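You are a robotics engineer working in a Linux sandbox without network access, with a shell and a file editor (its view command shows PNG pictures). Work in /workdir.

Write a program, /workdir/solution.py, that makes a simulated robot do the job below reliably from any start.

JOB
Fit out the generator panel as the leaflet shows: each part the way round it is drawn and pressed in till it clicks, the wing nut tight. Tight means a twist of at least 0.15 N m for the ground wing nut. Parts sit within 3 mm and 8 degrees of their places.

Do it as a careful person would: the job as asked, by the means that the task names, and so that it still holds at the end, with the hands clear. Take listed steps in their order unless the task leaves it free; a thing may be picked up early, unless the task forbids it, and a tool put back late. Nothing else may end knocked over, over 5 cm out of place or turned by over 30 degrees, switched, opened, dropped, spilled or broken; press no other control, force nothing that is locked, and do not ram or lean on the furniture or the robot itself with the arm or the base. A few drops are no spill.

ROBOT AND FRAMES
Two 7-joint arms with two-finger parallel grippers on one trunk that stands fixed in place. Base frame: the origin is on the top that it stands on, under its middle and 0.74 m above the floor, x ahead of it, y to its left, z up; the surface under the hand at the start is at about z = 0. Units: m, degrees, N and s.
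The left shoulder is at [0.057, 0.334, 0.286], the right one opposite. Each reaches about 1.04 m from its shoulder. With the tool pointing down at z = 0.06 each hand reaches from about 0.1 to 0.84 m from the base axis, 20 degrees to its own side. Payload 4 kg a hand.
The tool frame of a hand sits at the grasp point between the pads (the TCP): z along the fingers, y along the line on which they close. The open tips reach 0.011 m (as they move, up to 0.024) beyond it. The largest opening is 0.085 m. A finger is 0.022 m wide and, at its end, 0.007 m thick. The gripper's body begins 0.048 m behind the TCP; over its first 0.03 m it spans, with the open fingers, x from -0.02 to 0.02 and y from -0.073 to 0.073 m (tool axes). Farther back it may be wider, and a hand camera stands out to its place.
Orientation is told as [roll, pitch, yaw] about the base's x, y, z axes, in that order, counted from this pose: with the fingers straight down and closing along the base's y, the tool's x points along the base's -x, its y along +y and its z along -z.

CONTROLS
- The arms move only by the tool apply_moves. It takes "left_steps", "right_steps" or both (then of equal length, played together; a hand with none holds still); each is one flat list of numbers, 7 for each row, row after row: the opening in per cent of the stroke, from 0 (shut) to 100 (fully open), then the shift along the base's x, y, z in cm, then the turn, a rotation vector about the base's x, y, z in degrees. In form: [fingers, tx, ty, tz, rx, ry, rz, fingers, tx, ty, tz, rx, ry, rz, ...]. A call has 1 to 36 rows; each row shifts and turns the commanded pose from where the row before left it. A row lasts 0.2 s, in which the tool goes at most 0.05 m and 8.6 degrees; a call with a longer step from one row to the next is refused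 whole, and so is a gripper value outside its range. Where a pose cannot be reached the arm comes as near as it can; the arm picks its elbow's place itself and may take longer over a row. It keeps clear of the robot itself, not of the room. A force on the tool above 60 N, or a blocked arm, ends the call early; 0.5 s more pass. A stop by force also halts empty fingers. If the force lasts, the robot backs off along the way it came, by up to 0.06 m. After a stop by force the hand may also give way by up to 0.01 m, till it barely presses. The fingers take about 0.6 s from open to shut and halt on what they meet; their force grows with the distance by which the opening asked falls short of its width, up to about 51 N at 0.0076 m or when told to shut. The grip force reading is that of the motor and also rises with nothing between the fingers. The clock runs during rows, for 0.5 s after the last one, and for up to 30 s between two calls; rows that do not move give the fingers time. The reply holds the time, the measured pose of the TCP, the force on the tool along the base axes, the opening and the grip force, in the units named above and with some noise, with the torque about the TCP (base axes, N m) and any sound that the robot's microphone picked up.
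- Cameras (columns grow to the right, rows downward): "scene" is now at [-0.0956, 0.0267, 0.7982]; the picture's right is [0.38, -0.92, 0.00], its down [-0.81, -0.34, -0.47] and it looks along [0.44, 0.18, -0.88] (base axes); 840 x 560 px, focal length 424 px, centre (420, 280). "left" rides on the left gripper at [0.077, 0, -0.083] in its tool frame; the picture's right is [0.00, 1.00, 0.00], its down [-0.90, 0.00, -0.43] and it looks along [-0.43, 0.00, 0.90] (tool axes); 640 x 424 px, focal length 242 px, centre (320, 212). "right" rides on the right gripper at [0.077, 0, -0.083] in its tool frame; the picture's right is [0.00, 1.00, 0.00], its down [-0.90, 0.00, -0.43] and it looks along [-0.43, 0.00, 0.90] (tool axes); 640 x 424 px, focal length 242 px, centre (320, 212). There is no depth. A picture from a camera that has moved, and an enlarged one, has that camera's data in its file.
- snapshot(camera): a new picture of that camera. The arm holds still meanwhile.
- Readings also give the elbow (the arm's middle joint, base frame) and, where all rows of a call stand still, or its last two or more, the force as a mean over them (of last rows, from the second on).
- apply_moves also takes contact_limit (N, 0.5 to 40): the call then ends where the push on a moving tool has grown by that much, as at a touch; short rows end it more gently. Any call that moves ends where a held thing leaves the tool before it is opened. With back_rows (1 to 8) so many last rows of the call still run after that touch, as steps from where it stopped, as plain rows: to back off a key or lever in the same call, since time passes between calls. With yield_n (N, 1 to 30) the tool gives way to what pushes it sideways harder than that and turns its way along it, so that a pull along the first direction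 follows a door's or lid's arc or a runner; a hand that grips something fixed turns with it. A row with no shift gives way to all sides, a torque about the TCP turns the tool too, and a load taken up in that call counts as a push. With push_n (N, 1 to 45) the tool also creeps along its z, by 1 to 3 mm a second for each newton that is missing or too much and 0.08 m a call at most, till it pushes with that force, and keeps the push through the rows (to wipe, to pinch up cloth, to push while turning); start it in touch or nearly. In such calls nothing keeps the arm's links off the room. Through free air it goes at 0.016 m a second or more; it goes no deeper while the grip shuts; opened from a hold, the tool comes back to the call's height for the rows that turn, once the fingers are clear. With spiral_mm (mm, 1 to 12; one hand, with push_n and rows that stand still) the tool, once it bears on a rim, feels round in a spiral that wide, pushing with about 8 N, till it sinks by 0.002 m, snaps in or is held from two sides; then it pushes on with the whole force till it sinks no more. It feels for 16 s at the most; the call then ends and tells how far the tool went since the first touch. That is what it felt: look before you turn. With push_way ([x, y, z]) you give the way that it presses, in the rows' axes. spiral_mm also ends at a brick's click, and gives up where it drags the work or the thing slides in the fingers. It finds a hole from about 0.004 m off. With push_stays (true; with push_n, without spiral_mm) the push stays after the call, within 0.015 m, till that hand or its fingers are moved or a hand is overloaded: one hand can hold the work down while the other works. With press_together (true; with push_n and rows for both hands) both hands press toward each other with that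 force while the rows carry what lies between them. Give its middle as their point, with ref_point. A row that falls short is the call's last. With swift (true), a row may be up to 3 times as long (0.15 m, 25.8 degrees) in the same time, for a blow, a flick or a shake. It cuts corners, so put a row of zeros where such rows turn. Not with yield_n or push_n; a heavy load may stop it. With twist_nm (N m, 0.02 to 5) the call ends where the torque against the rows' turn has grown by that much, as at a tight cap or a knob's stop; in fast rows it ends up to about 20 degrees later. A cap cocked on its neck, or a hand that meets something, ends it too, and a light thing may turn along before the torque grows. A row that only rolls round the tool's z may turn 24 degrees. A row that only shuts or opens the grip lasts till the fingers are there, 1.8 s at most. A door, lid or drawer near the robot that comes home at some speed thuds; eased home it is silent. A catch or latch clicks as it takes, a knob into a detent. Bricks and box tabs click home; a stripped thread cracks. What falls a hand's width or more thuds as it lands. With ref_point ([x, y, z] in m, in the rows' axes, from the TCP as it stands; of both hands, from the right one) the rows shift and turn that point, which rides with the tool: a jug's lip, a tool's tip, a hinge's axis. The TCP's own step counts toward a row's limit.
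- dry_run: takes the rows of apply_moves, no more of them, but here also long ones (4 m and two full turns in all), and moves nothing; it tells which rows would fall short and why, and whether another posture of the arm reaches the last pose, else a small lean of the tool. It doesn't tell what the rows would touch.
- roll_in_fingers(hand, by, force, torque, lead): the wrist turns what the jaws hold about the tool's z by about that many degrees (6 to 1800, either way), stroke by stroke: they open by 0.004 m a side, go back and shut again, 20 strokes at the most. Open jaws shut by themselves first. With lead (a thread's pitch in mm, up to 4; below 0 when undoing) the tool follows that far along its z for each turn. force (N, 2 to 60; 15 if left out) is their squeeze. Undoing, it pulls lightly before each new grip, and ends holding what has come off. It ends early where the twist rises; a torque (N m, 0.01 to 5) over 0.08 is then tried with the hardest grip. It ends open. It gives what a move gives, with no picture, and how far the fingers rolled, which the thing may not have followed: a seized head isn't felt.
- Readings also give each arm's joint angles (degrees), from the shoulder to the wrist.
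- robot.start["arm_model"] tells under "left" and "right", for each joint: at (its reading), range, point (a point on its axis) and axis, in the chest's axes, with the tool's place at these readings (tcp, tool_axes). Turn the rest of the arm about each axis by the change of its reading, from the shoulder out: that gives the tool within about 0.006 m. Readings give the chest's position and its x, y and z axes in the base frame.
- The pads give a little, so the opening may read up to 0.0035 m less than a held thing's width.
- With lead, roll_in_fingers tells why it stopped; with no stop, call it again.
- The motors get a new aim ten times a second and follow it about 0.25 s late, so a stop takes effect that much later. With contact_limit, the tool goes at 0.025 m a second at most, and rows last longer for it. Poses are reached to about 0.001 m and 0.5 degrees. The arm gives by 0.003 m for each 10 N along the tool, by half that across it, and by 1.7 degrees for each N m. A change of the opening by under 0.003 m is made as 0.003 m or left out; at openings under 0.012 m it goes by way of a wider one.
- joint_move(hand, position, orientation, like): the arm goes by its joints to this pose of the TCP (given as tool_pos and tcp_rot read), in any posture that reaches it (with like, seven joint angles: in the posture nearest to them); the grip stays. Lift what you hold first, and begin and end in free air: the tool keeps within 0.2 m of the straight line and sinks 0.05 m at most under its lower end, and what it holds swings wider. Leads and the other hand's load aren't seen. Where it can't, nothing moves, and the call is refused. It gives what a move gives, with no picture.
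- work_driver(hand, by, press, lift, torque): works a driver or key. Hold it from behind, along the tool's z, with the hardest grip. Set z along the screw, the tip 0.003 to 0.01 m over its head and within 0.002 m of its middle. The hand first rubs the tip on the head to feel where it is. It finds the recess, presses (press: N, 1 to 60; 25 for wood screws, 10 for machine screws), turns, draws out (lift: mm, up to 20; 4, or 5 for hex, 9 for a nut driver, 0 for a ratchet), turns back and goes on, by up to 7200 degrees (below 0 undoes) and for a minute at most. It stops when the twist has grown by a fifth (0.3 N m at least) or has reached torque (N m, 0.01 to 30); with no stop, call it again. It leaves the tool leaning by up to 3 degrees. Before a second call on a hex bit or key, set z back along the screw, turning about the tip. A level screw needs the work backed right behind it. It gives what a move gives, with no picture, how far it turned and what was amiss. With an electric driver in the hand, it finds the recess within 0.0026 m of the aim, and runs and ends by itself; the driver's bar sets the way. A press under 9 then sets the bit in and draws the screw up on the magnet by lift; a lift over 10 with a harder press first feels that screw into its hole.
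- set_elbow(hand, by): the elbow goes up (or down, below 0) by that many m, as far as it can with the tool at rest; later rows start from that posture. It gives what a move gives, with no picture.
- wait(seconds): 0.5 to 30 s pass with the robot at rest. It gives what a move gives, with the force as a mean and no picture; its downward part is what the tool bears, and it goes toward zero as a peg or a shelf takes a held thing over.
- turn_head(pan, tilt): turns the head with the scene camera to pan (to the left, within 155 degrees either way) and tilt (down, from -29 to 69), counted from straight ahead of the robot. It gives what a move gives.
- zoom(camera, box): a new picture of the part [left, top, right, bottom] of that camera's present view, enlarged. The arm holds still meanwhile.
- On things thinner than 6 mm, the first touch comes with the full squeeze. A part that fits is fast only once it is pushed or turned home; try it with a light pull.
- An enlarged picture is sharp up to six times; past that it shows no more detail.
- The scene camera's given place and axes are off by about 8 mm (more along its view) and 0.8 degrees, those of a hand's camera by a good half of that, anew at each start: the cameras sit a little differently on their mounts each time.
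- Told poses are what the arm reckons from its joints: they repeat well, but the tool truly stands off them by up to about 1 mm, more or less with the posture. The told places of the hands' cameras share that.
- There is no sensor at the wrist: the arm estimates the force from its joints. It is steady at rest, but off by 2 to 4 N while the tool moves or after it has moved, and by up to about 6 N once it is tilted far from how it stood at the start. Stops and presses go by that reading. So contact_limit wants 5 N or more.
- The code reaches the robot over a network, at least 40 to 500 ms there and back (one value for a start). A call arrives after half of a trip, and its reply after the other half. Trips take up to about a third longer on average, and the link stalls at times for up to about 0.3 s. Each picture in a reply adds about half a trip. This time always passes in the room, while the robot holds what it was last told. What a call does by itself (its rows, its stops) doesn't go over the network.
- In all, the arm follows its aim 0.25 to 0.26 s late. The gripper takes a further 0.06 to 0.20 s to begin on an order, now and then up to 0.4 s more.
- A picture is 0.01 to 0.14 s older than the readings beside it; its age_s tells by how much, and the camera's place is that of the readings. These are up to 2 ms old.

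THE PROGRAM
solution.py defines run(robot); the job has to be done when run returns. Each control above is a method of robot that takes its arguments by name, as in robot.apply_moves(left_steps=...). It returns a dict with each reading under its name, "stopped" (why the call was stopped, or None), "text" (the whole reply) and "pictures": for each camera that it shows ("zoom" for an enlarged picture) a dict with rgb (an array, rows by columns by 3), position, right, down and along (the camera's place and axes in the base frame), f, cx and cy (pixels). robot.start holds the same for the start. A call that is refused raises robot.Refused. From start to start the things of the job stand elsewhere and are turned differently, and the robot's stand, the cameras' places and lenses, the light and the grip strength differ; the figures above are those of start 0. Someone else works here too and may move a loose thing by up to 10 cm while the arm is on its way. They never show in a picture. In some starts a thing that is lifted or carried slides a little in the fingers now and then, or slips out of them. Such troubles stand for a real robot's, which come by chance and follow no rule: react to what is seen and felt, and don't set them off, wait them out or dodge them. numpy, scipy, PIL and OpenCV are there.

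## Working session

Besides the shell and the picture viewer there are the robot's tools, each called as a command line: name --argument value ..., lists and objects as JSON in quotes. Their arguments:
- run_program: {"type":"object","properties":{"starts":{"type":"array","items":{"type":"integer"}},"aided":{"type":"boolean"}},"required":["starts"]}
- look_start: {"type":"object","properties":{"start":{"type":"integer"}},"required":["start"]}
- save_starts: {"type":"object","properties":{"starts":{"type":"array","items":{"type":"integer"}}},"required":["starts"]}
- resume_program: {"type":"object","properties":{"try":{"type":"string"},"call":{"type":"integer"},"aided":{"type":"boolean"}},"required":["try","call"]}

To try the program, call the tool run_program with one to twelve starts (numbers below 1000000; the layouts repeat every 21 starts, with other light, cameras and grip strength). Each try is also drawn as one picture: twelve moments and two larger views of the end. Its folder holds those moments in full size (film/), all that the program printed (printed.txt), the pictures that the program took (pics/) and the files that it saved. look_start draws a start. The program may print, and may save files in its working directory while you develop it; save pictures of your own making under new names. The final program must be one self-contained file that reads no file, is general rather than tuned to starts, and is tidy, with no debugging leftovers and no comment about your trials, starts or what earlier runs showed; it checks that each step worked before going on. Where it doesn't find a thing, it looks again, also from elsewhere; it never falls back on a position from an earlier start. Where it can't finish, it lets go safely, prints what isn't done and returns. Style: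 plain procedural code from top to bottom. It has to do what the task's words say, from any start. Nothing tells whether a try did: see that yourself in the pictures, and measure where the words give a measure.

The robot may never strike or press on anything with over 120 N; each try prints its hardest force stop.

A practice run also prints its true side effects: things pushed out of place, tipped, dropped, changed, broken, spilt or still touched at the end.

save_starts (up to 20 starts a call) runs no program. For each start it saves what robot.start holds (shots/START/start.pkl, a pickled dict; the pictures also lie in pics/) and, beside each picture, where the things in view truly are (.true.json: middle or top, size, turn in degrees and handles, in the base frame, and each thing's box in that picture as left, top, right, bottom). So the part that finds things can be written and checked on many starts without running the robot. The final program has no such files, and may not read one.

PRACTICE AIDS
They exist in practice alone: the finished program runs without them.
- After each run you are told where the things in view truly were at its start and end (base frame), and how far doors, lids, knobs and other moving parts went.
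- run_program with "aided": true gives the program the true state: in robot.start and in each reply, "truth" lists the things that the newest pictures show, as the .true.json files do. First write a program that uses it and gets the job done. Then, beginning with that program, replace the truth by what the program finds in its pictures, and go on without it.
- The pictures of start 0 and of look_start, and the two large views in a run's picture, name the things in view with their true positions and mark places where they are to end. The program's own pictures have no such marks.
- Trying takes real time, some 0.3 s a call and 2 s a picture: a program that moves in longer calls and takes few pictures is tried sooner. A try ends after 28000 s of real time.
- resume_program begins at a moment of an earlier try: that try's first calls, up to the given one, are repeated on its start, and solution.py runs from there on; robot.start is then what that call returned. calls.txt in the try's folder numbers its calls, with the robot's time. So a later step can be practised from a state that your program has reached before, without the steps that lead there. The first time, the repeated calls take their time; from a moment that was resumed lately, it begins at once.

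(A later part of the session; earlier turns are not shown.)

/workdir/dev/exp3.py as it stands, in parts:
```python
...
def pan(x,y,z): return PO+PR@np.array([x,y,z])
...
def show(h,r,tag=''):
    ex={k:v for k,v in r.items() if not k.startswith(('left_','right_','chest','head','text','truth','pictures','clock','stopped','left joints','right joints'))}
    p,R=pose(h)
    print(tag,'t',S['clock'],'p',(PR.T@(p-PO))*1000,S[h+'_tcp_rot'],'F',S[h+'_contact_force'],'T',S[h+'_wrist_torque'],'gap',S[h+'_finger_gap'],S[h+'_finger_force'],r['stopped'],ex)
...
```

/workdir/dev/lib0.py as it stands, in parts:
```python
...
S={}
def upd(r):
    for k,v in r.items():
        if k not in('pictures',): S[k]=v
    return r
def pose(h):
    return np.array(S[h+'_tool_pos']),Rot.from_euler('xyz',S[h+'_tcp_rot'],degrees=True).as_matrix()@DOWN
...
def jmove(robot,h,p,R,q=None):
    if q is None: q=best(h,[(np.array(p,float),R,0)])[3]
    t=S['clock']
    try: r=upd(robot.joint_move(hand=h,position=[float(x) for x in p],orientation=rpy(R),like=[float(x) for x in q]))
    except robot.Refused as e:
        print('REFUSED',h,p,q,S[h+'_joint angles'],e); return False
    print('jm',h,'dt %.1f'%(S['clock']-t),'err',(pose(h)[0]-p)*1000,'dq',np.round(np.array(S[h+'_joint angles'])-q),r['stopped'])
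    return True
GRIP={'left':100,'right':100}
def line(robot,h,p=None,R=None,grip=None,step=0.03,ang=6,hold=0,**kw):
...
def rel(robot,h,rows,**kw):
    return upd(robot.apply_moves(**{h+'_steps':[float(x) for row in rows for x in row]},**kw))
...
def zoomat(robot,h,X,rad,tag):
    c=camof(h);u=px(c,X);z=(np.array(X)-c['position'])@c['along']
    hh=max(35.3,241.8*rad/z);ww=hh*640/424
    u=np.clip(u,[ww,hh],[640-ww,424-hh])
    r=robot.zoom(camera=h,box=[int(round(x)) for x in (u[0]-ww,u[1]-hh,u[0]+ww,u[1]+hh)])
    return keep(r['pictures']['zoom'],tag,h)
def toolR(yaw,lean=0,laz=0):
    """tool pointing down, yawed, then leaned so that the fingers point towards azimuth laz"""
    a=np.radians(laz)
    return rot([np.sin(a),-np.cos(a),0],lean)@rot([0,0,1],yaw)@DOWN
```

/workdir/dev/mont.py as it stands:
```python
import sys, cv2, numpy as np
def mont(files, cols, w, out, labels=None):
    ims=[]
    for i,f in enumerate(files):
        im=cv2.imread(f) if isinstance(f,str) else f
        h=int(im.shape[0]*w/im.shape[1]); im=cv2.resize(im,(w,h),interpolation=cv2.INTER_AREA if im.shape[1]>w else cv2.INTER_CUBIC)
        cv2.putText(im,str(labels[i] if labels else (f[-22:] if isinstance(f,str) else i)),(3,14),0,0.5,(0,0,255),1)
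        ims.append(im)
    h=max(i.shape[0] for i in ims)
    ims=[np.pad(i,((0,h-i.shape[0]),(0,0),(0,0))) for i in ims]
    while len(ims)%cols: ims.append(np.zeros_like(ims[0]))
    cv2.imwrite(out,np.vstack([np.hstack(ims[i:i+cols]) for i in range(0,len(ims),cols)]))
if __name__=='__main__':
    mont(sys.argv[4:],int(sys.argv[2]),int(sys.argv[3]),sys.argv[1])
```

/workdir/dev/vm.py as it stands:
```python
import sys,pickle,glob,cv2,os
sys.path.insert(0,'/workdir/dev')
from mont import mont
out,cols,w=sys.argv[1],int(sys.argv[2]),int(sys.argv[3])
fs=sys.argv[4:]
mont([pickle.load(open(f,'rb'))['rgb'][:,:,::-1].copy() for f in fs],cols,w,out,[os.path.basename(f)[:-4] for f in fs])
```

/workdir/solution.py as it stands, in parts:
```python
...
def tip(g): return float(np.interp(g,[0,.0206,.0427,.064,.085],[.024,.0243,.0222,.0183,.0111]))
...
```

```bash
cd /workdir; head -12 runs/009_start0/printed.txt; python3 dev/vm.py tmp/a.png 3 640 runs/009_start0/v0*
```

```text
jm right dt 4.0 err [-0.1  0.2  0.1] dq [-4. -2. -4.  2.  2.  0. -1.] None
jm left dt 12.7 err [0.4094 0.1998 0.3   ] dq [-4. -0. -5. -0.  3.  0. -4.] None
touch t 24.4 p [120.3003  -0.09    65.7   ] [0.2, 0.0, 0.2] F [-0.9, 0.9, -0.9] T [0.03, -0.16, 0.14] gap 0.0 40.5 stopped in row 17 (left hand): the force on the tool changed by as much as was asked; the commanded pose now lies on the row's line, as far along as the tool got {}
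 t 25.5 p [120.3003  -0.09    65.7   ] [0.2, 0.0, 0.2] F [-1.0, 1.0, -1.0] T [0.02, -0.16, 0.13] gap 0.0 40.7 None {}
touch t 31.8 p [148.5378  35.7593  88.9   ] [0.0, -0.4, -0.1] F [-1.6, 0.6, -0.1] T [0.09, -0.28, 0.06] gap 0.0 40.8 stopped in row 15 (left hand): the force on the tool changed by as much as was asked; the commanded pose now lies on the row's line, as far along as the tool got {}
 t 32.9 p [148.6376  35.8595  88.9   ] [0.0, -0.4, -0.1] F [-1.7, 0.4, -0.4] T [0.07, -0.29, 0.07] gap 0.0 40.7 None {}
grip t 38.7 p [-61.8783 102.0922  25.7   ] [0.1, -0.1, -0.2] F [0.1, 1.1, -0.6] T [-0.18, -0.06, 0.02] gap 0.0171 50.8 None {}
down t 44.8 p [148.0364  36.5584  90.5   ] [-0.1, 0.2, 0.1] F [-0.8, -0.9, -1.4] T [0.29, -0.16, 0.22] gap 0.0171 51.1 stopped in row 10 (left hand): the force on the tool changed by as much as was asked; the commanded pose now lies on the row's line, as far along as the tool got {}
spiral t 53.6 p [153.0354  37.1672  70.4   ] [-0.1, 0.1, 0.0] F [-0.8, 1.0, -1.0] T [-0.08, -0.04, 0.12] gap 0.0171 50.6 stopped in row 3 (left hand): it sank and bears again, or is held from two sides; the commanded pose is now the measured one {'the left tool went since the first touch': [0.0006, -0.0048, -0.0201]}
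open t 55.4 p [153.0354  37.1672  70.4   ] [-0.1, 0.1, 0.1] F [-0.9, 1.4, -1.7] T [-0.06, -0.04, 0.11] gap 0.0339 0.1 None {}
jm left dt 1.5 err [ 0.4  0.5 -0.6] dq [-0.  1. -0. -1.  0.  0. -0.] None
grip t 60.7 p [130.4708 131.4279  27.9   ] [-0.3, 0.0, 20.7] F [1.3, 0.5, -1.1] T [-0.03, 0.09, -0.01] gap 0.0168 50.8 None {}
```

View /workdir/tmp/a.png

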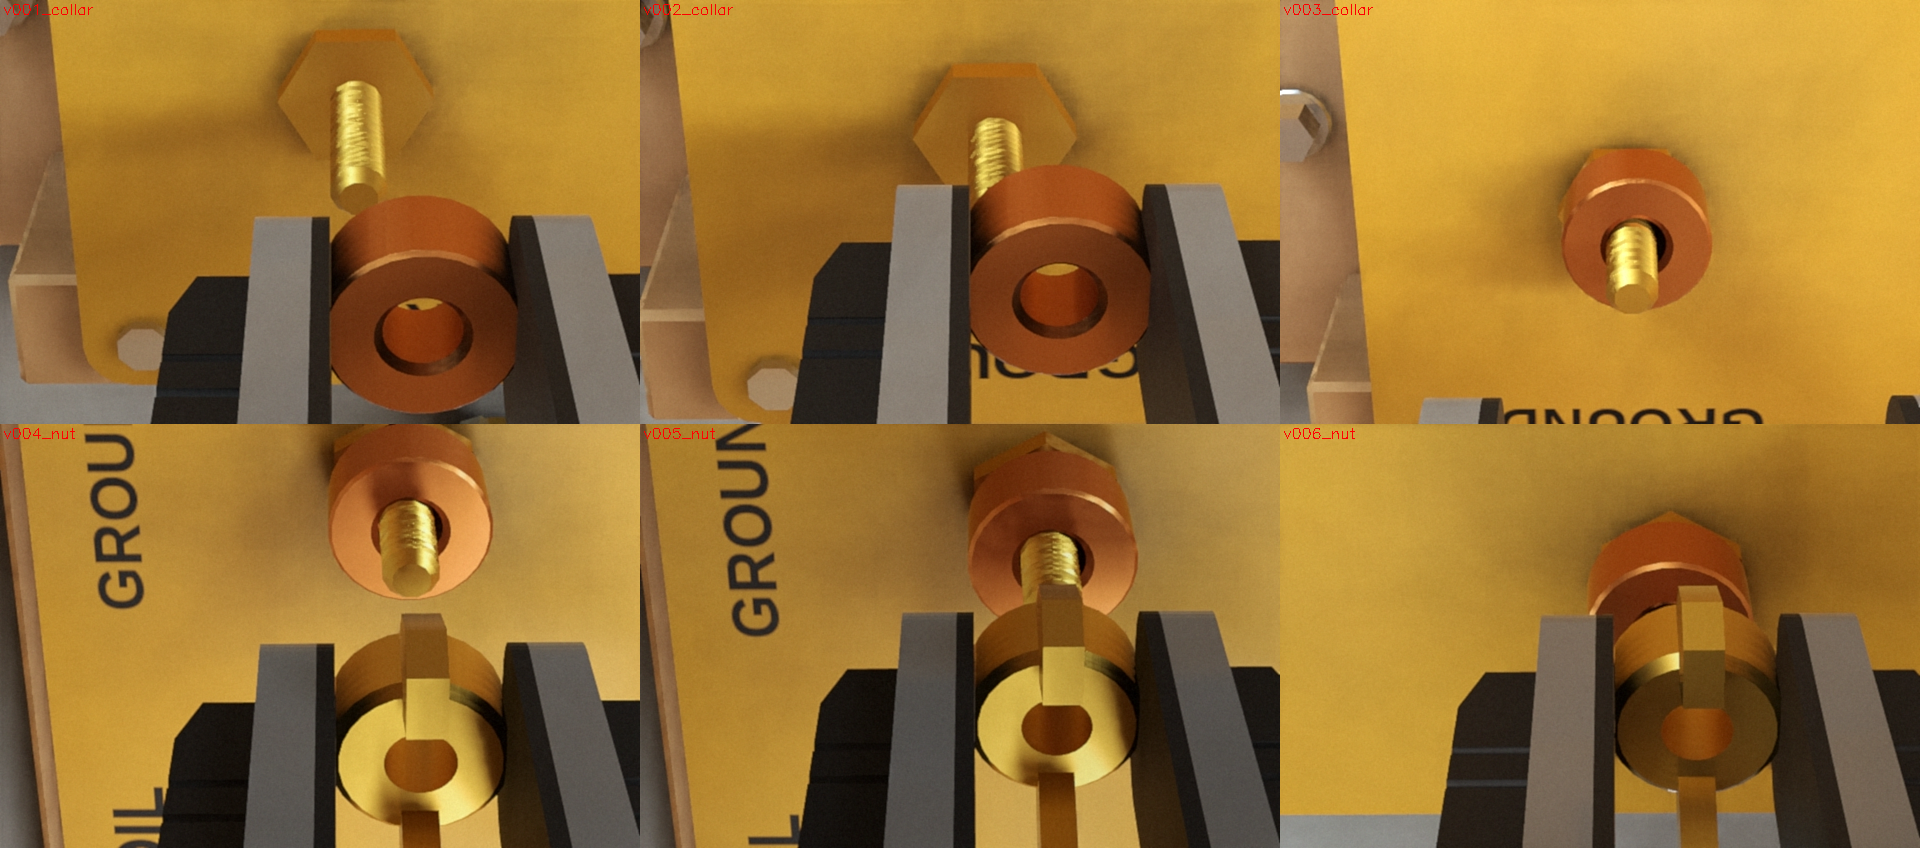

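```bash
cd /workdir; tail -16 runs/009_start0/calls.txt; sed -n '1,7p' dev/exp3.py > dev/exp_head.py; cat > dev/exp4.py <<'E'
def run(robot):
    upd(robot.start)
    h='left';GRIP[h]=0
    R=toolR(90)
    line(robot,h,pan(.153,.0365,0.1),R)
    show(h,line(robot,h,pan(.153,.0365,0.06),step=0.002,contact_limit=6),'down')
    show(h,rel(robot,h,[[0,0,0,0,0,0,0]]*3,push_n=8,spiral_mm=3),'spiral')
    zoomat(robot,h,pose(h)[0]-[0,0,0.025],0.02,'nut')
    print(S[h+'_joint angles'])
    for k in range(3):
        show(h,rel(robot,h,[[0,0,0,0,0,0,-15]]*4,push_n=5,twist_nm=0.2),'turn')
    print(S[h+'_joint angles'])
    zoomat(robot,h,pose(h)[0]-[0,0,0.025],0.02,'nut')
    for k in range(4):
        show(h,line(robot,h,grip=55,hold=1),'open')
        show(h,rel(robot,h,[[55,0,0,0,0,0,22.5]]*8),'back')
        show(h,line(robot,h,grip=0,hold=1),'shut')
        show(h,rel(robot,h,[[0,0,0,0,0,0,-22.5]]*8,push_n=5,twist_nm=0.2),'turn')
        zoomat(robot,h,pose(h)[0]-[0,0,0.025],0.02,'nut')
    r=upd(robot.roll_in_fingers(hand=h,by=720,lead=1.0,torque=0.25));show(h,r,'roll');print(r['text'])
    zoomat(robot,h,pose(h)[0]-[0,0,0.025],0.02,'nut')
E
cat dev/lib0.py dev/exp_head.py dev/exp4.py > solution.py
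```

```text
26 57.8 s joint_move
27 59.1 s apply_moves
28 60.7 s apply_moves
29 61.9 s apply_moves
30 66.7 s joint_move
31 67.5 s apply_moves
32 67.5 s zoom
33 69.9 s apply_moves
34 70.0 s zoom
35 71.9 s apply_moves
36 73.8 s apply_moves
37 75.1 s apply_moves
38 76.5 s apply_moves
39 77.8 s apply_moves
40 79.7 s apply_moves
41 79.8 s zoom
```

resume_program --try "runs/009_start0" --call 31

```text
start 0: the program ran to its end; ended at 190 s after 30 calls; force stops 0; side effects: none; picture: runs/010_start0/film.png
truly, at the start (base frame, m): ground collar middle [0.396, 0.312, 0.005], turned 140.0 degrees; square outlet middle [0.451, 0.397, 0.017], turned 151.0 degrees; square outlet middle [0.22, 0.541, 0.017], turned -132.0 degrees; reset breaker middle [0.32, -0.023, 0.011], turned -141.0 degrees; reset breaker middle [0.099, 0.079, 0.011], turned -85.0 degrees; round outlet middle [0.484, -0.103, 0.019], turned -1.0 degrees; accessory port middle [0.367, -0.235, 0.017], turned 137.0 degrees; engine switch middle [0.476, 0.718, 0.014], turned -45.0 degrees; volt meter middle [0.216, 0.73, 0.018], turned 48.0 degrees; hour meter middle [0.323, 0.628, 0.016], turned -46.0 degrees; green pilot light middle [0.368, 0.572, 0.013], turned -13.0 degrees; orange pilot light middle [0.08, 0.408, 0.013], turned -46.0 degrees; dust cap middle [0.165, -0.091, 0.009], turned 171.0 degrees; ground wing nut middle [0.426, 0.119, 0.009], turned 21.0 degrees; generator panel leaflet middle [0.632, 0.175, 0.133], turned -88.0 degrees
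truly, at the end (base frame, m): ground collar middle [0.331, 0.094, 0.05], turned 136.0 degrees; square outlet middle [0.451, 0.397, 0.017], turned 151.0 degrees; square outlet middle [0.22, 0.541, 0.017], turned -132.0 degrees; reset breaker middle [0.32, -0.023, 0.011], turned -141.0 degrees; reset breaker middle [0.099, 0.079, 0.011], turned -85.0 degrees; round outlet middle [0.484, -0.103, 0.019], turned -1.0 degrees; accessory port middle [0.367, -0.235, 0.017], turned 137.0 degrees; engine switch middle [0.476, 0.718, 0.014], turned -45.0 degrees; volt meter middle [0.216, 0.73, 0.018], turned 48.0 degrees; hour meter middle [0.323, 0.628, 0.016], turned -46.0 degrees; green pilot light middle [0.368, 0.572, 0.013], turned -13.0 degrees; orange pilot light middle [0.08, 0.408, 0.013], turned -46.0 degrees; dust cap middle [0.165, -0.091, 0.009], turned 171.0 degrees; ground wing nut middle [0.331, 0.095, 0.066], turned 2.0 degrees; generator panel leaflet middle [0.632, 0.175, 0.133], turned -88.0 degrees; terminal box middle [0.67, -0.385, 0.025], turned -78.0 degrees
1  82.2   ] [-0.2, -0.1, 90.3] F [-0.9, 1.7, -1.1] T [-0.29, -0.11, -0.01] gap 0.0465 0.0 None {}
shut t 104.2 p [154.1375  35.9691  81.5   ] [-0.2, -0.1, 89.8] F [0.3, -0.7, -0.4] T [0.06, -0.11, 0.14] gap 0.0168 50.6 None {}
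turn t 109.5 p [153.6366  36.4682  80.8   ] [-0.3, -0.1, -90.1] F [-0.5, 2.2, 3.9] T [0.07, -0.06, 0.08] gap 0.0168 50.2 None {}
open t 111.4 p [153.6366  36.4682  80.8   ] [-0.2, -0.1, -90.1] F [0.6, 1.5, -1.6] T [-0.02, 0.05, 0.04] gap 0.0465 0.1 None {}
back t 114.2 p [154.3362  36.6694  79.3   ] [-0.3, 0.1, 90.0] F [-0.4, 1.4, -0.4] T [-0.03, 0.06, -0.03] gap 0.0465 0.1 None {}
shut t 115.8 p [154.2371  36.1692  79.    ] [-0.2, 0.0, 89.8] F [-2.0, 1.1, -0.6] T [0.04, 0.08, -0.05] gap 0.0168 51.1 None {}
turn t 120.6 p [153.9375  35.9687  78.7   ] [-0.3, 0.0, 25.1] F [-0.4, 0.7, -0.7] T [0.09, 0.02, 0.1] gap 0.0168 50.6 stopped in row 4 (left hand): the torque grew by the amount asked; the commanded pose is now the measured one {}
open t 121.9 p [154.0375  35.9689  78.6   ] [-0.3, 0.0, 25.1] F [0.3, 0.9, -0.9] T [0.08, 0.01, 0.1] gap 0.0473 0.0 None {}
back t 124.9 p [154.3378  35.7694  78.4   ] [-0.1, 0.0, -154.6] F [-0.2, 1.0, -1.8] T [-0.07, -0.03, 0.01] gap 0.0473 0.1 None {}
shut t 126.2 p [154.3361  36.7694  78.3   ] [-0.3, 0.0, -154.8] F [0.7, 0.0, -1.7] T [-0.16, -0.07, 0.06] gap 0.0168 51.2 None {}
turn t 131.5 p [153.8378  35.7686  78.    ] [-0.3, -0.1, 24.8] F [-1.9, 2.5, 4.9] T [-0.14, -0.1, 0.15] gap 0.0168 50.4 None {}
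roll t 189.5 p [153.5373  36.068   77.8   ] [-0.7, 0.1, 24.9] F [-1.4, 2.0, -2.0] T [-0.18, -0.19, 0.02] gap 0.0252 0.0 None {'fingers rolled': 720.0, 'strokes': 6}
clock: 189.5
left_tool_pos: [0.3302, 0.0955, 0.0778]
left_tcp_rot: [-0.7, 0.1, 24.9]
left_contact_force: [-1.4, 2.0, -2.0]
left_mean force: [-1.48, 1.94, -2.01]
left_wrist_torque: [-0.18, -0.19, 0.02]
left_finger_gap: 0.0252
left_finger_force: 0.0
left_joint angles: [13.5, 33.6, -37.2, 120.9, 34.4, 35.6, 80.3]
left_elbow: [0.2849, 0.2831, 0.638]
right_tool_pos: [0.3501, -0.3, 0.3002]
right_tcp_rot: [0.2, 0.0, -0.2]
right_contact_force: [0.8, -0.3, 1.3]
right_mean force: [0.84, -0.27, 1.18]
right_wrist_torque: [0.14, 0.06, 0.15]
right_finger_gap: 0.0851
right_finger_force: 0.1
right_joint angles: [96.6, -17.5, 74.1, 110.6, 17.3, 74.9, 152.0]
right_elbow: [0.084, -0.4489, 0.689]
chest position: [-0.0001, -0.0, 0.2858]
chest axes: [[1.0, 0.0, 0.0], [0.0, 1.0, 0.0], [0.0, 0.0, 1.0]]
head pan, tilt: [22.5, 61.6]
fingers rolled: 720.0
strokes: 6
```

```bash
cd /workdir; ls runs; d=$(ls -d runs/* | tail -1); cat $d/printed.txt | cut -c1-330 | head -28; python3 dev/vm.py tmp/a.png 4 480 $d/v0*
```

```text
002_start1
004_start8
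005_start8
006_start8
007_start0
008_start0
009_start0
010_start0
down t 70.7 p [153.8371  36.1686  88.    ] [0.0, 0.2, 89.8] F [1.0, 1.3, -0.6] T [-0.33, -0.04, 0.2] gap 0.0168 50.7 stopped in row 10 (left hand): the force on the tool changed by as much as was asked; the commanded pose now lies on the row's line, as far along as the tool got {}
spiral t 78.8 p [154.0373  36.0689  87.7   ] [-0.4, -0.3, 90.0] F [0.6, 1.3, -0.5] T [-0.28, -0.07, 0.21] gap 0.0168 50.8 stopped in row 3 (left hand): it sank and bears again, or is held from two sides; the commanded pose is now the measured one {'the left tool went since the first touch': [-0.0001, -0.0002, -0.0003]}
[30.1, 27.7, -14.9, 120.4, 13.5, 33.3, 35.3]
turn t 81.1 p [153.7375  35.9684  87.5   ] [-0.4, -0.4, 30.1] F [-0.6, 1.9, 7.1] T [0.12, 0.22, 0.03] gap 0.0168 50.5 None {}
turn t 84.0 p [153.4371  36.1679  87.2   ] [-0.2, -0.4, -29.9] F [-2.0, 2.0, 4.2] T [-0.09, -0.14, 0.07] gap 0.0168 50.7 None {}
turn t 86.9 p [153.4368  36.3679  87.    ] [-0.3, -0.3, -89.9] F [0.4, 1.8, 5.0] T [-0.01, 0.16, 0.18] gap 0.0168 50.7 None {}
[-1.8, 45.6, -64.5, 119.3, 54.1, 52.0, 175.7]
open t 88.8 p [153.4368  36.3679  86.9   ] [-0.3, -0.3, -89.9] F [1.0, 0.2, -0.6] T [-0.03, 0.13, 0.15] gap 0.0473 0.1 None {}
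back t 91.5 p [154.3371  36.1694  84.7   ] [-0.2, -0.2, 90.1] F [-1.3, 1.4, -1.6] T [-0.02, -0.09, 0.09] gap 0.0473 0.1 None {}
shut t 92.9 p [154.2371  36.1692  84.4   ] [-0.2, -0.3, 90.0] F [-1.6, 1.1, -1.5] T [0.04, -0.1, 0.08] gap 0.0168 51.3 None {}
turn t 98.2 p [153.5368  36.368   83.7   ] [-0.1, -0.1, -90.1] F [-1.6, 2.4, 3.1] T [0.06, -0.11, 0.1] gap 0.0168 50.6 None {}
open t 100.1 p [153.4368  36.3679  83.6   ] [-0.1, -0.1, -90.0] F [-0.4, 0.7, -1.9] T [0.04, -0.18, 0.06] gap 0.0465 0.1 None {}
back t 102.8 p [154.7369  36.2701  82.2   ] [-0.2, -0.1, 90.3] F [-0.9, 1.7, -1.1] T [-0.29, -0.11, -0.01] gap 0.0465 0.0 None {}
shut t 104.2 p [154.1375  35.9691  81.5   ] [-0.2, -0.1, 89.8] F [0.3, -0.7, -0.4] T [0.06, -0.11, 0.14] gap 0.0168 50.6 None {}
turn t 109.5 p [153.6366  36.4682  80.8   ] [-0.3, -0.1, -90.1] F [-0.5, 2.2, 3.9] T [0.07, -0.06, 0.08] gap 0.0168 50.2 None {}
open t 111.4 p [153.6366  36.4682  80.8   ] [-0.2, -0.1, -90.1] F [0.6, 1.5, -1.6] T [-0.02, 0.05, 0.04] gap 0.0465 0.1 None {}
back t 114.2 p [154.3362  36.6694  79.3   ] [-0.3, 0.1, 90.0] F [-0.4, 1.4, -0.4] T [-0.03, 0.06, -0.03] gap 0.0465 0.1 None {}
shut t 115.8 p [154.2371  36.1692  79.    ] [-0.2, 0.0, 89.8] F [-2.0, 1.1, -0.6] T [0.04, 0.08, -0.05] gap 0.0168 51.1 None {}
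turn t 120.6 p [153.9375  35.9687  78.7   ] [-0.3, 0.0, 25.1] F [-0.4, 0.7, -0.7] T [0.09, 0.02, 0.1] gap 0.0168 50.6 stopped in row 4 (left hand): the torque grew by the amount asked; the commanded pose is now the measured one {}
open t 121.9 p [154.0375  35.9689  78.6   ] [-0.3, 0.0, 25.1] F [0.3, 0.9, -0.9] T [0.08, 0.01, 0.1] gap 0.0473 0.0 None {}
back t 124.9 p [154.3378  35.7694  78.4   ] [-0.1, 0.0, -154.6] F [-0.2, 1.0, -1.8] T [-0.07, -0.03, 0.01] gap 0.0473 0.1 None {}
shut t 126.2 p [154.3361  36.7694  78.3   ] [-0.3, 0.0, -154.8] F [0.7, 0.0, -1.7] T [-0.16, -0.07, 0.06] gap 0.0168 51.2 None {}
turn t 131.5 p [153.8378  35.7686  78.    ] [-0.3, -0.1, 24.8] F [-1.9, 2.5, 4.9] T [-0.14, -0.1, 0.15] gap 0.0168 50.4 None {}
roll t 189.5 p [153.5373  36.068   77.8   ] [-0.7, 0.1, 24.9] F [-1.4, 2.0, -2.0] T [-0.18, -0.19, 0.02] gap 0.0252 0.0 None {'fingers rolled': 720.0, 'strokes': 6}
clock: 189.5
left_tool_pos: [0.3302, 0.0955, 0.0778]
left_tcp_rot: [-0.7, 0.1, 24.9]
left_contact_force: [-1.4, 2.0, -2.0]
```

View /workdir/tmp/a.png

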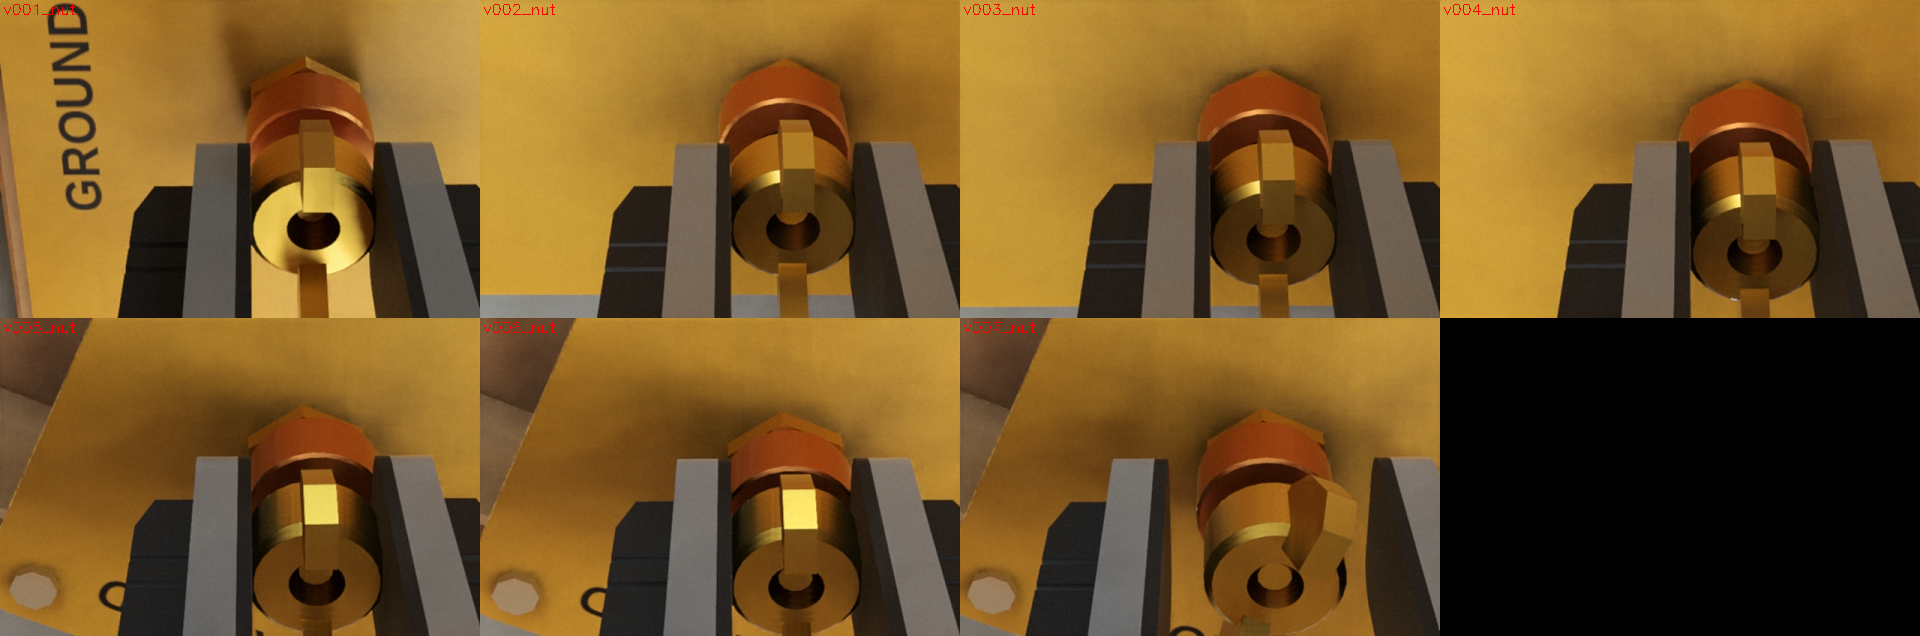

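```bash
cd /workdir; tail -8 runs/010_start0/calls.txt; head -3 runs/010_start0/calls.txt; cat > dev/exp5.py <<'E'
def run(robot):
    upd(robot.start)
    h='left';GRIP[h]=0
    z=0.0845
    for k in range(9):
        line(robot,h,grip=55,hold=1)
        yaw=S[h+'_tcp_rot'][2]
        rel(robot,h,[[55,0,0,0,0,0,22.5]]*8)
        line(robot,h,pan(.154,.036,z));line(robot,h,pan(.154,.036,z))
        show(h,line(robot,h,grip=0,hold=1),'shut')
        r=rel(robot,h,[[0,0,0,-0.0078,0,0,-22.5]]*8,twist_nm=0.3);show(h,r,'turn')
        z-=0.000625
        if r['stopped']: break
    zoomat(robot,h,pose(h)[0]-[0,0,0.025],0.02,'nut')
    for k in range(8):
        r=rel(robot,h,[[0,0,0,0,0,0,-2]]*1+[[0]*7]*2);show(h,r,'more')
        print([S[h+'_wrist_torque'][2] for _ in range(4) if upd(robot.wait(seconds=0.5))])
        if S[h+'_wrist_torque'][2]>0.6: break
    zoomat(robot,h,pose(h)[0]-[0,0,0.025],0.02,'nut')
    line(robot,h,grip=55,hold=1);line(robot,h,pose(h)[0]+[0,0,0.05])
    # square outlet at 0.22,0.541 yaw -132
    for name,c,yaw,H,hx,hy,g in (('sq',(0.22,0.541),-132,0.033,-.155,-.036,65),('green',(0.368,0.572),0,0.025,.042,.036,45),('hour',(0.323,0.628),-46,0.031,-.02,.036,50)):
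        R=toolR(yaw);z=H-0.007+tip(g*0.00085-0.015)
        jmove(robot,h,np.array([*c,0.13]),R);line(robot,h,[*c,z+0.03],R,grip=g);line(robot,h,[*c,z],R)
        show(h,line(robot,h,grip=0,hold=2),'grip')
        line(robot,h,[*c,0.13],R)
        R=toolR(-90.1)
        jmove(robot,h,pan(hx,hy,0.13),R);line(robot,h,pan(hx,hy,z+0.05),R);line(robot,h,pan(hx,hy,z+0.05),R)
        zoomat(robot,h,pose(h)[0]-[0,0,0.035],0.035,name)
        show(h,line(robot,h,pan(hx,hy,z),step=0.002,contact_limit=6),'down')
        for k in range(14):
            r=rel(robot,h,[[0,0,0,-0.1,0,0,0]]+[[0]*7]*2);show(h,r,'push')
            if S[h+'_contact_force'][2]>38: break
        zoomat(robot,h,pose(h)[0]-[0,0,0.035],0.035,name)
        rel(robot,h,[[0,0,0,0.8,0,0,0]]);show(h,line(robot,h,grip=g,hold=2),'open')
        line(robot,h,pan(hx,hy,0.13))
        zoomat(robot,h,pan(hx,hy,0.05),0.035,name)
E
cat dev/lib0.py dev/exp_head.py dev/exp5.py > solution.py
```

```text
54 120.6 s zoom
55 121.9 s apply_moves
56 124.9 s apply_moves
57 126.2 s apply_moves
58 131.5 s apply_moves
59 131.6 s zoom
60 189.5 s roll_in_fingers
61 189.6 s zoom
1 4.0 s joint_move
2 16.7 s joint_move
3 18.7 s apply_moves
```

resume_program --try "runs/010_start0" --call 53

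```text
start 0: the program ran to its end; ended at 371 s after 185 calls; force stops 0; side effects: none; picture: runs/011_start0/film.png
truly, at the start (base frame, m): ground collar middle [0.396, 0.312, 0.005], turned 140.0 degrees; square outlet middle [0.451, 0.397, 0.017], turned 151.0 degrees; square outlet middle [0.22, 0.541, 0.017], turned -132.0 degrees; reset breaker middle [0.32, -0.023, 0.011], turned -141.0 degrees; reset breaker middle [0.099, 0.079, 0.011], turned -85.0 degrees; round outlet middle [0.484, -0.103, 0.019], turned -1.0 degrees; accessory port middle [0.367, -0.235, 0.017], turned 137.0 degrees; engine switch middle [0.476, 0.718, 0.014], turned -45.0 degrees; volt meter middle [0.216, 0.73, 0.018], turned 48.0 degrees; hour meter middle [0.323, 0.628, 0.016], turned -46.0 degrees; green pilot light middle [0.368, 0.572, 0.013], turned -13.0 degrees; orange pilot light middle [0.08, 0.408, 0.013], turned -46.0 degrees; dust cap middle [0.165, -0.091, 0.009], turned 171.0 degrees; ground wing nut middle [0.426, 0.119, 0.009], turned 21.0 degrees; generator panel leaflet middle [0.632, 0.175, 0.133], turned -88.0 degrees
truly, at the end (base frame, m): ground collar middle [0.331, 0.096, 0.05], turned 142.0 degrees; square outlet middle [0.451, 0.397, 0.017], turned 151.0 degrees; square outlet middle [0.259, 0.405, 0.038], turned -90.0 degrees; reset breaker middle [0.32, -0.023, 0.011], turned -141.0 degrees; reset breaker middle [0.099, 0.079, 0.011], turned -85.0 degrees; round outlet middle [0.484, -0.103, 0.019], turned -1.0 degrees; accessory port middle [0.367, -0.235, 0.017], turned 137.0 degrees; engine switch middle [0.476, 0.718, 0.014], turned -45.0 degrees; volt meter middle [0.216, 0.73, 0.018], turned 48.0 degrees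; hour meter middle [0.331, 0.27, 0.039], turned -90.0 degrees; green pilot light middle [0.331, 0.208, 0.042], turned -103.0 degrees; dust cap middle [0.165, -0.091, 0.009], turned 171.0 degrees; ground wing nut middle [0.331, 0.095, 0.063], turned 80.0 degrees; generator panel leaflet middle [0.632, 0.175, 0.133], turned -88.0 degrees; terminal box middle [0.67, -0.385, 0.025], turned -78.0 degrees
, -0.11, 0.12] gap 0.0385 0.0 None {}
jm left dt 3.7 err [ 0.   0.2 -0.3] dq [ 2.  0.  2. -0. -1. -0.  2.] None
grip t 341.3 p [-378.8485   27.4388   48.7   ] [0.3, -0.1, -46.0] F [0.3, 0.3, -1.3] T [0.07, -0.03, -0.05] gap 0.028 50.6 None {}
jm left dt 3.1 err [-0.6349 -0.0371 -0.1   ] dq [ 0.  1.  1. -1.  0. -0.  0.] None
down t 350.6 p [-21.0631  36.1633  76.9   ] [0.4, 0.2, -90.0] F [0.2, 2.4, -2.7] T [-0.05, -0.01, 0.1] gap 0.028 50.5 stopped in row 12 (left hand): the force on the tool changed by as much as was asked; the commanded pose now lies on the row's line, as far along as the tool got {}
push t 351.7 p [-21.0633  36.2633  77.    ] [0.3, 0.3, -90.1] F [-0.3, 4.3, -1.8] T [0.0, 0.0, 0.07] gap 0.028 50.7 None {}
push t 352.9 p [-20.7612  35.0638  75.2   ] [0.2, 0.2, -90.0] F [-1.7, 2.9, -1.5] T [-0.17, 0.03, 0.12] gap 0.028 50.6 None {}
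push t 354.1 p [-21.2611  34.9629  74.8   ] [0.1, 0.3, -90.0] F [-1.6, 3.4, -1.0] T [-0.08, 0.08, 0.16] gap 0.028 50.8 None {}
push t 355.2 p [-21.2612  35.0629  74.5   ] [0.1, 0.2, -90.0] F [-1.9, 2.9, 0.1] T [-0.07, 0.12, 0.18] gap 0.028 50.6 None {}
push t 356.4 p [-21.2612  35.0629  74.3   ] [0.0, 0.3, -90.0] F [-2.3, 2.9, 3.6] T [-0.05, 0.19, 0.18] gap 0.028 51.0 None {}
push t 357.6 p [-21.1616  35.2631  73.7   ] [0.0, 0.3, -90.0] F [-1.2, 4.1, 6.1] T [-0.04, 0.21, 0.16] gap 0.028 51.0 None {}
push t 358.8 p [-21.1616  35.2631  73.7   ] [0.0, 0.3, -90.0] F [-1.2, 3.9, 6.3] T [-0.02, 0.24, 0.17] gap 0.028 50.3 None {}
push t 359.9 p [-21.1616  35.2631  73.2   ] [0.1, 0.3, -90.0] F [-1.5, 3.6, 7.8] T [0.0, 0.21, 0.19] gap 0.028 51.0 None {}
push t 361.1 p [-21.1616  35.2631  73.    ] [0.1, 0.2, -90.0] F [-2.1, 4.1, 12.4] T [-0.06, 0.22, 0.18] gap 0.028 51.4 None {}
push t 362.3 p [-21.1618  35.3631  72.7   ] [0.1, 0.1, -90.0] F [-2.3, 4.1, 15.2] T [-0.06, 0.22, 0.19] gap 0.028 51.0 None {}
push t 363.5 p [-21.1618  35.3631  72.7   ] [0.1, 0.1, -90.0] F [-2.6, 4.1, 15.8] T [-0.07, 0.2, 0.2] gap 0.028 51.0 None {}
push t 364.6 p [-21.2623  35.6629  72.1   ] [0.1, 0.0, -90.0] F [-2.9, 4.7, 18.1] T [-0.2, 0.17, 0.21] gap 0.028 50.5 None {}
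push t 365.8 p [-21.1626  35.8631  71.7   ] [0.2, 0.1, -90.0] F [-2.8, 4.5, 20.7] T [-0.18, 0.25, 0.2] gap 0.028 50.6 None {}
push t 367.0 p [-21.1628  35.9631  71.6   ] [0.2, 0.1, -90.0] F [-3.1, 4.5, 21.6] T [-0.15, 0.27, 0.21] gap 0.028 50.6 None {}
open t 369.7 p [-21.2626  35.8629  72.5   ] [0.2, 0.3, -90.0] F [0.4, -0.1, -2.0] T [0.08, -0.11, 0.11] gap 0.0427 0.1 None {}
```

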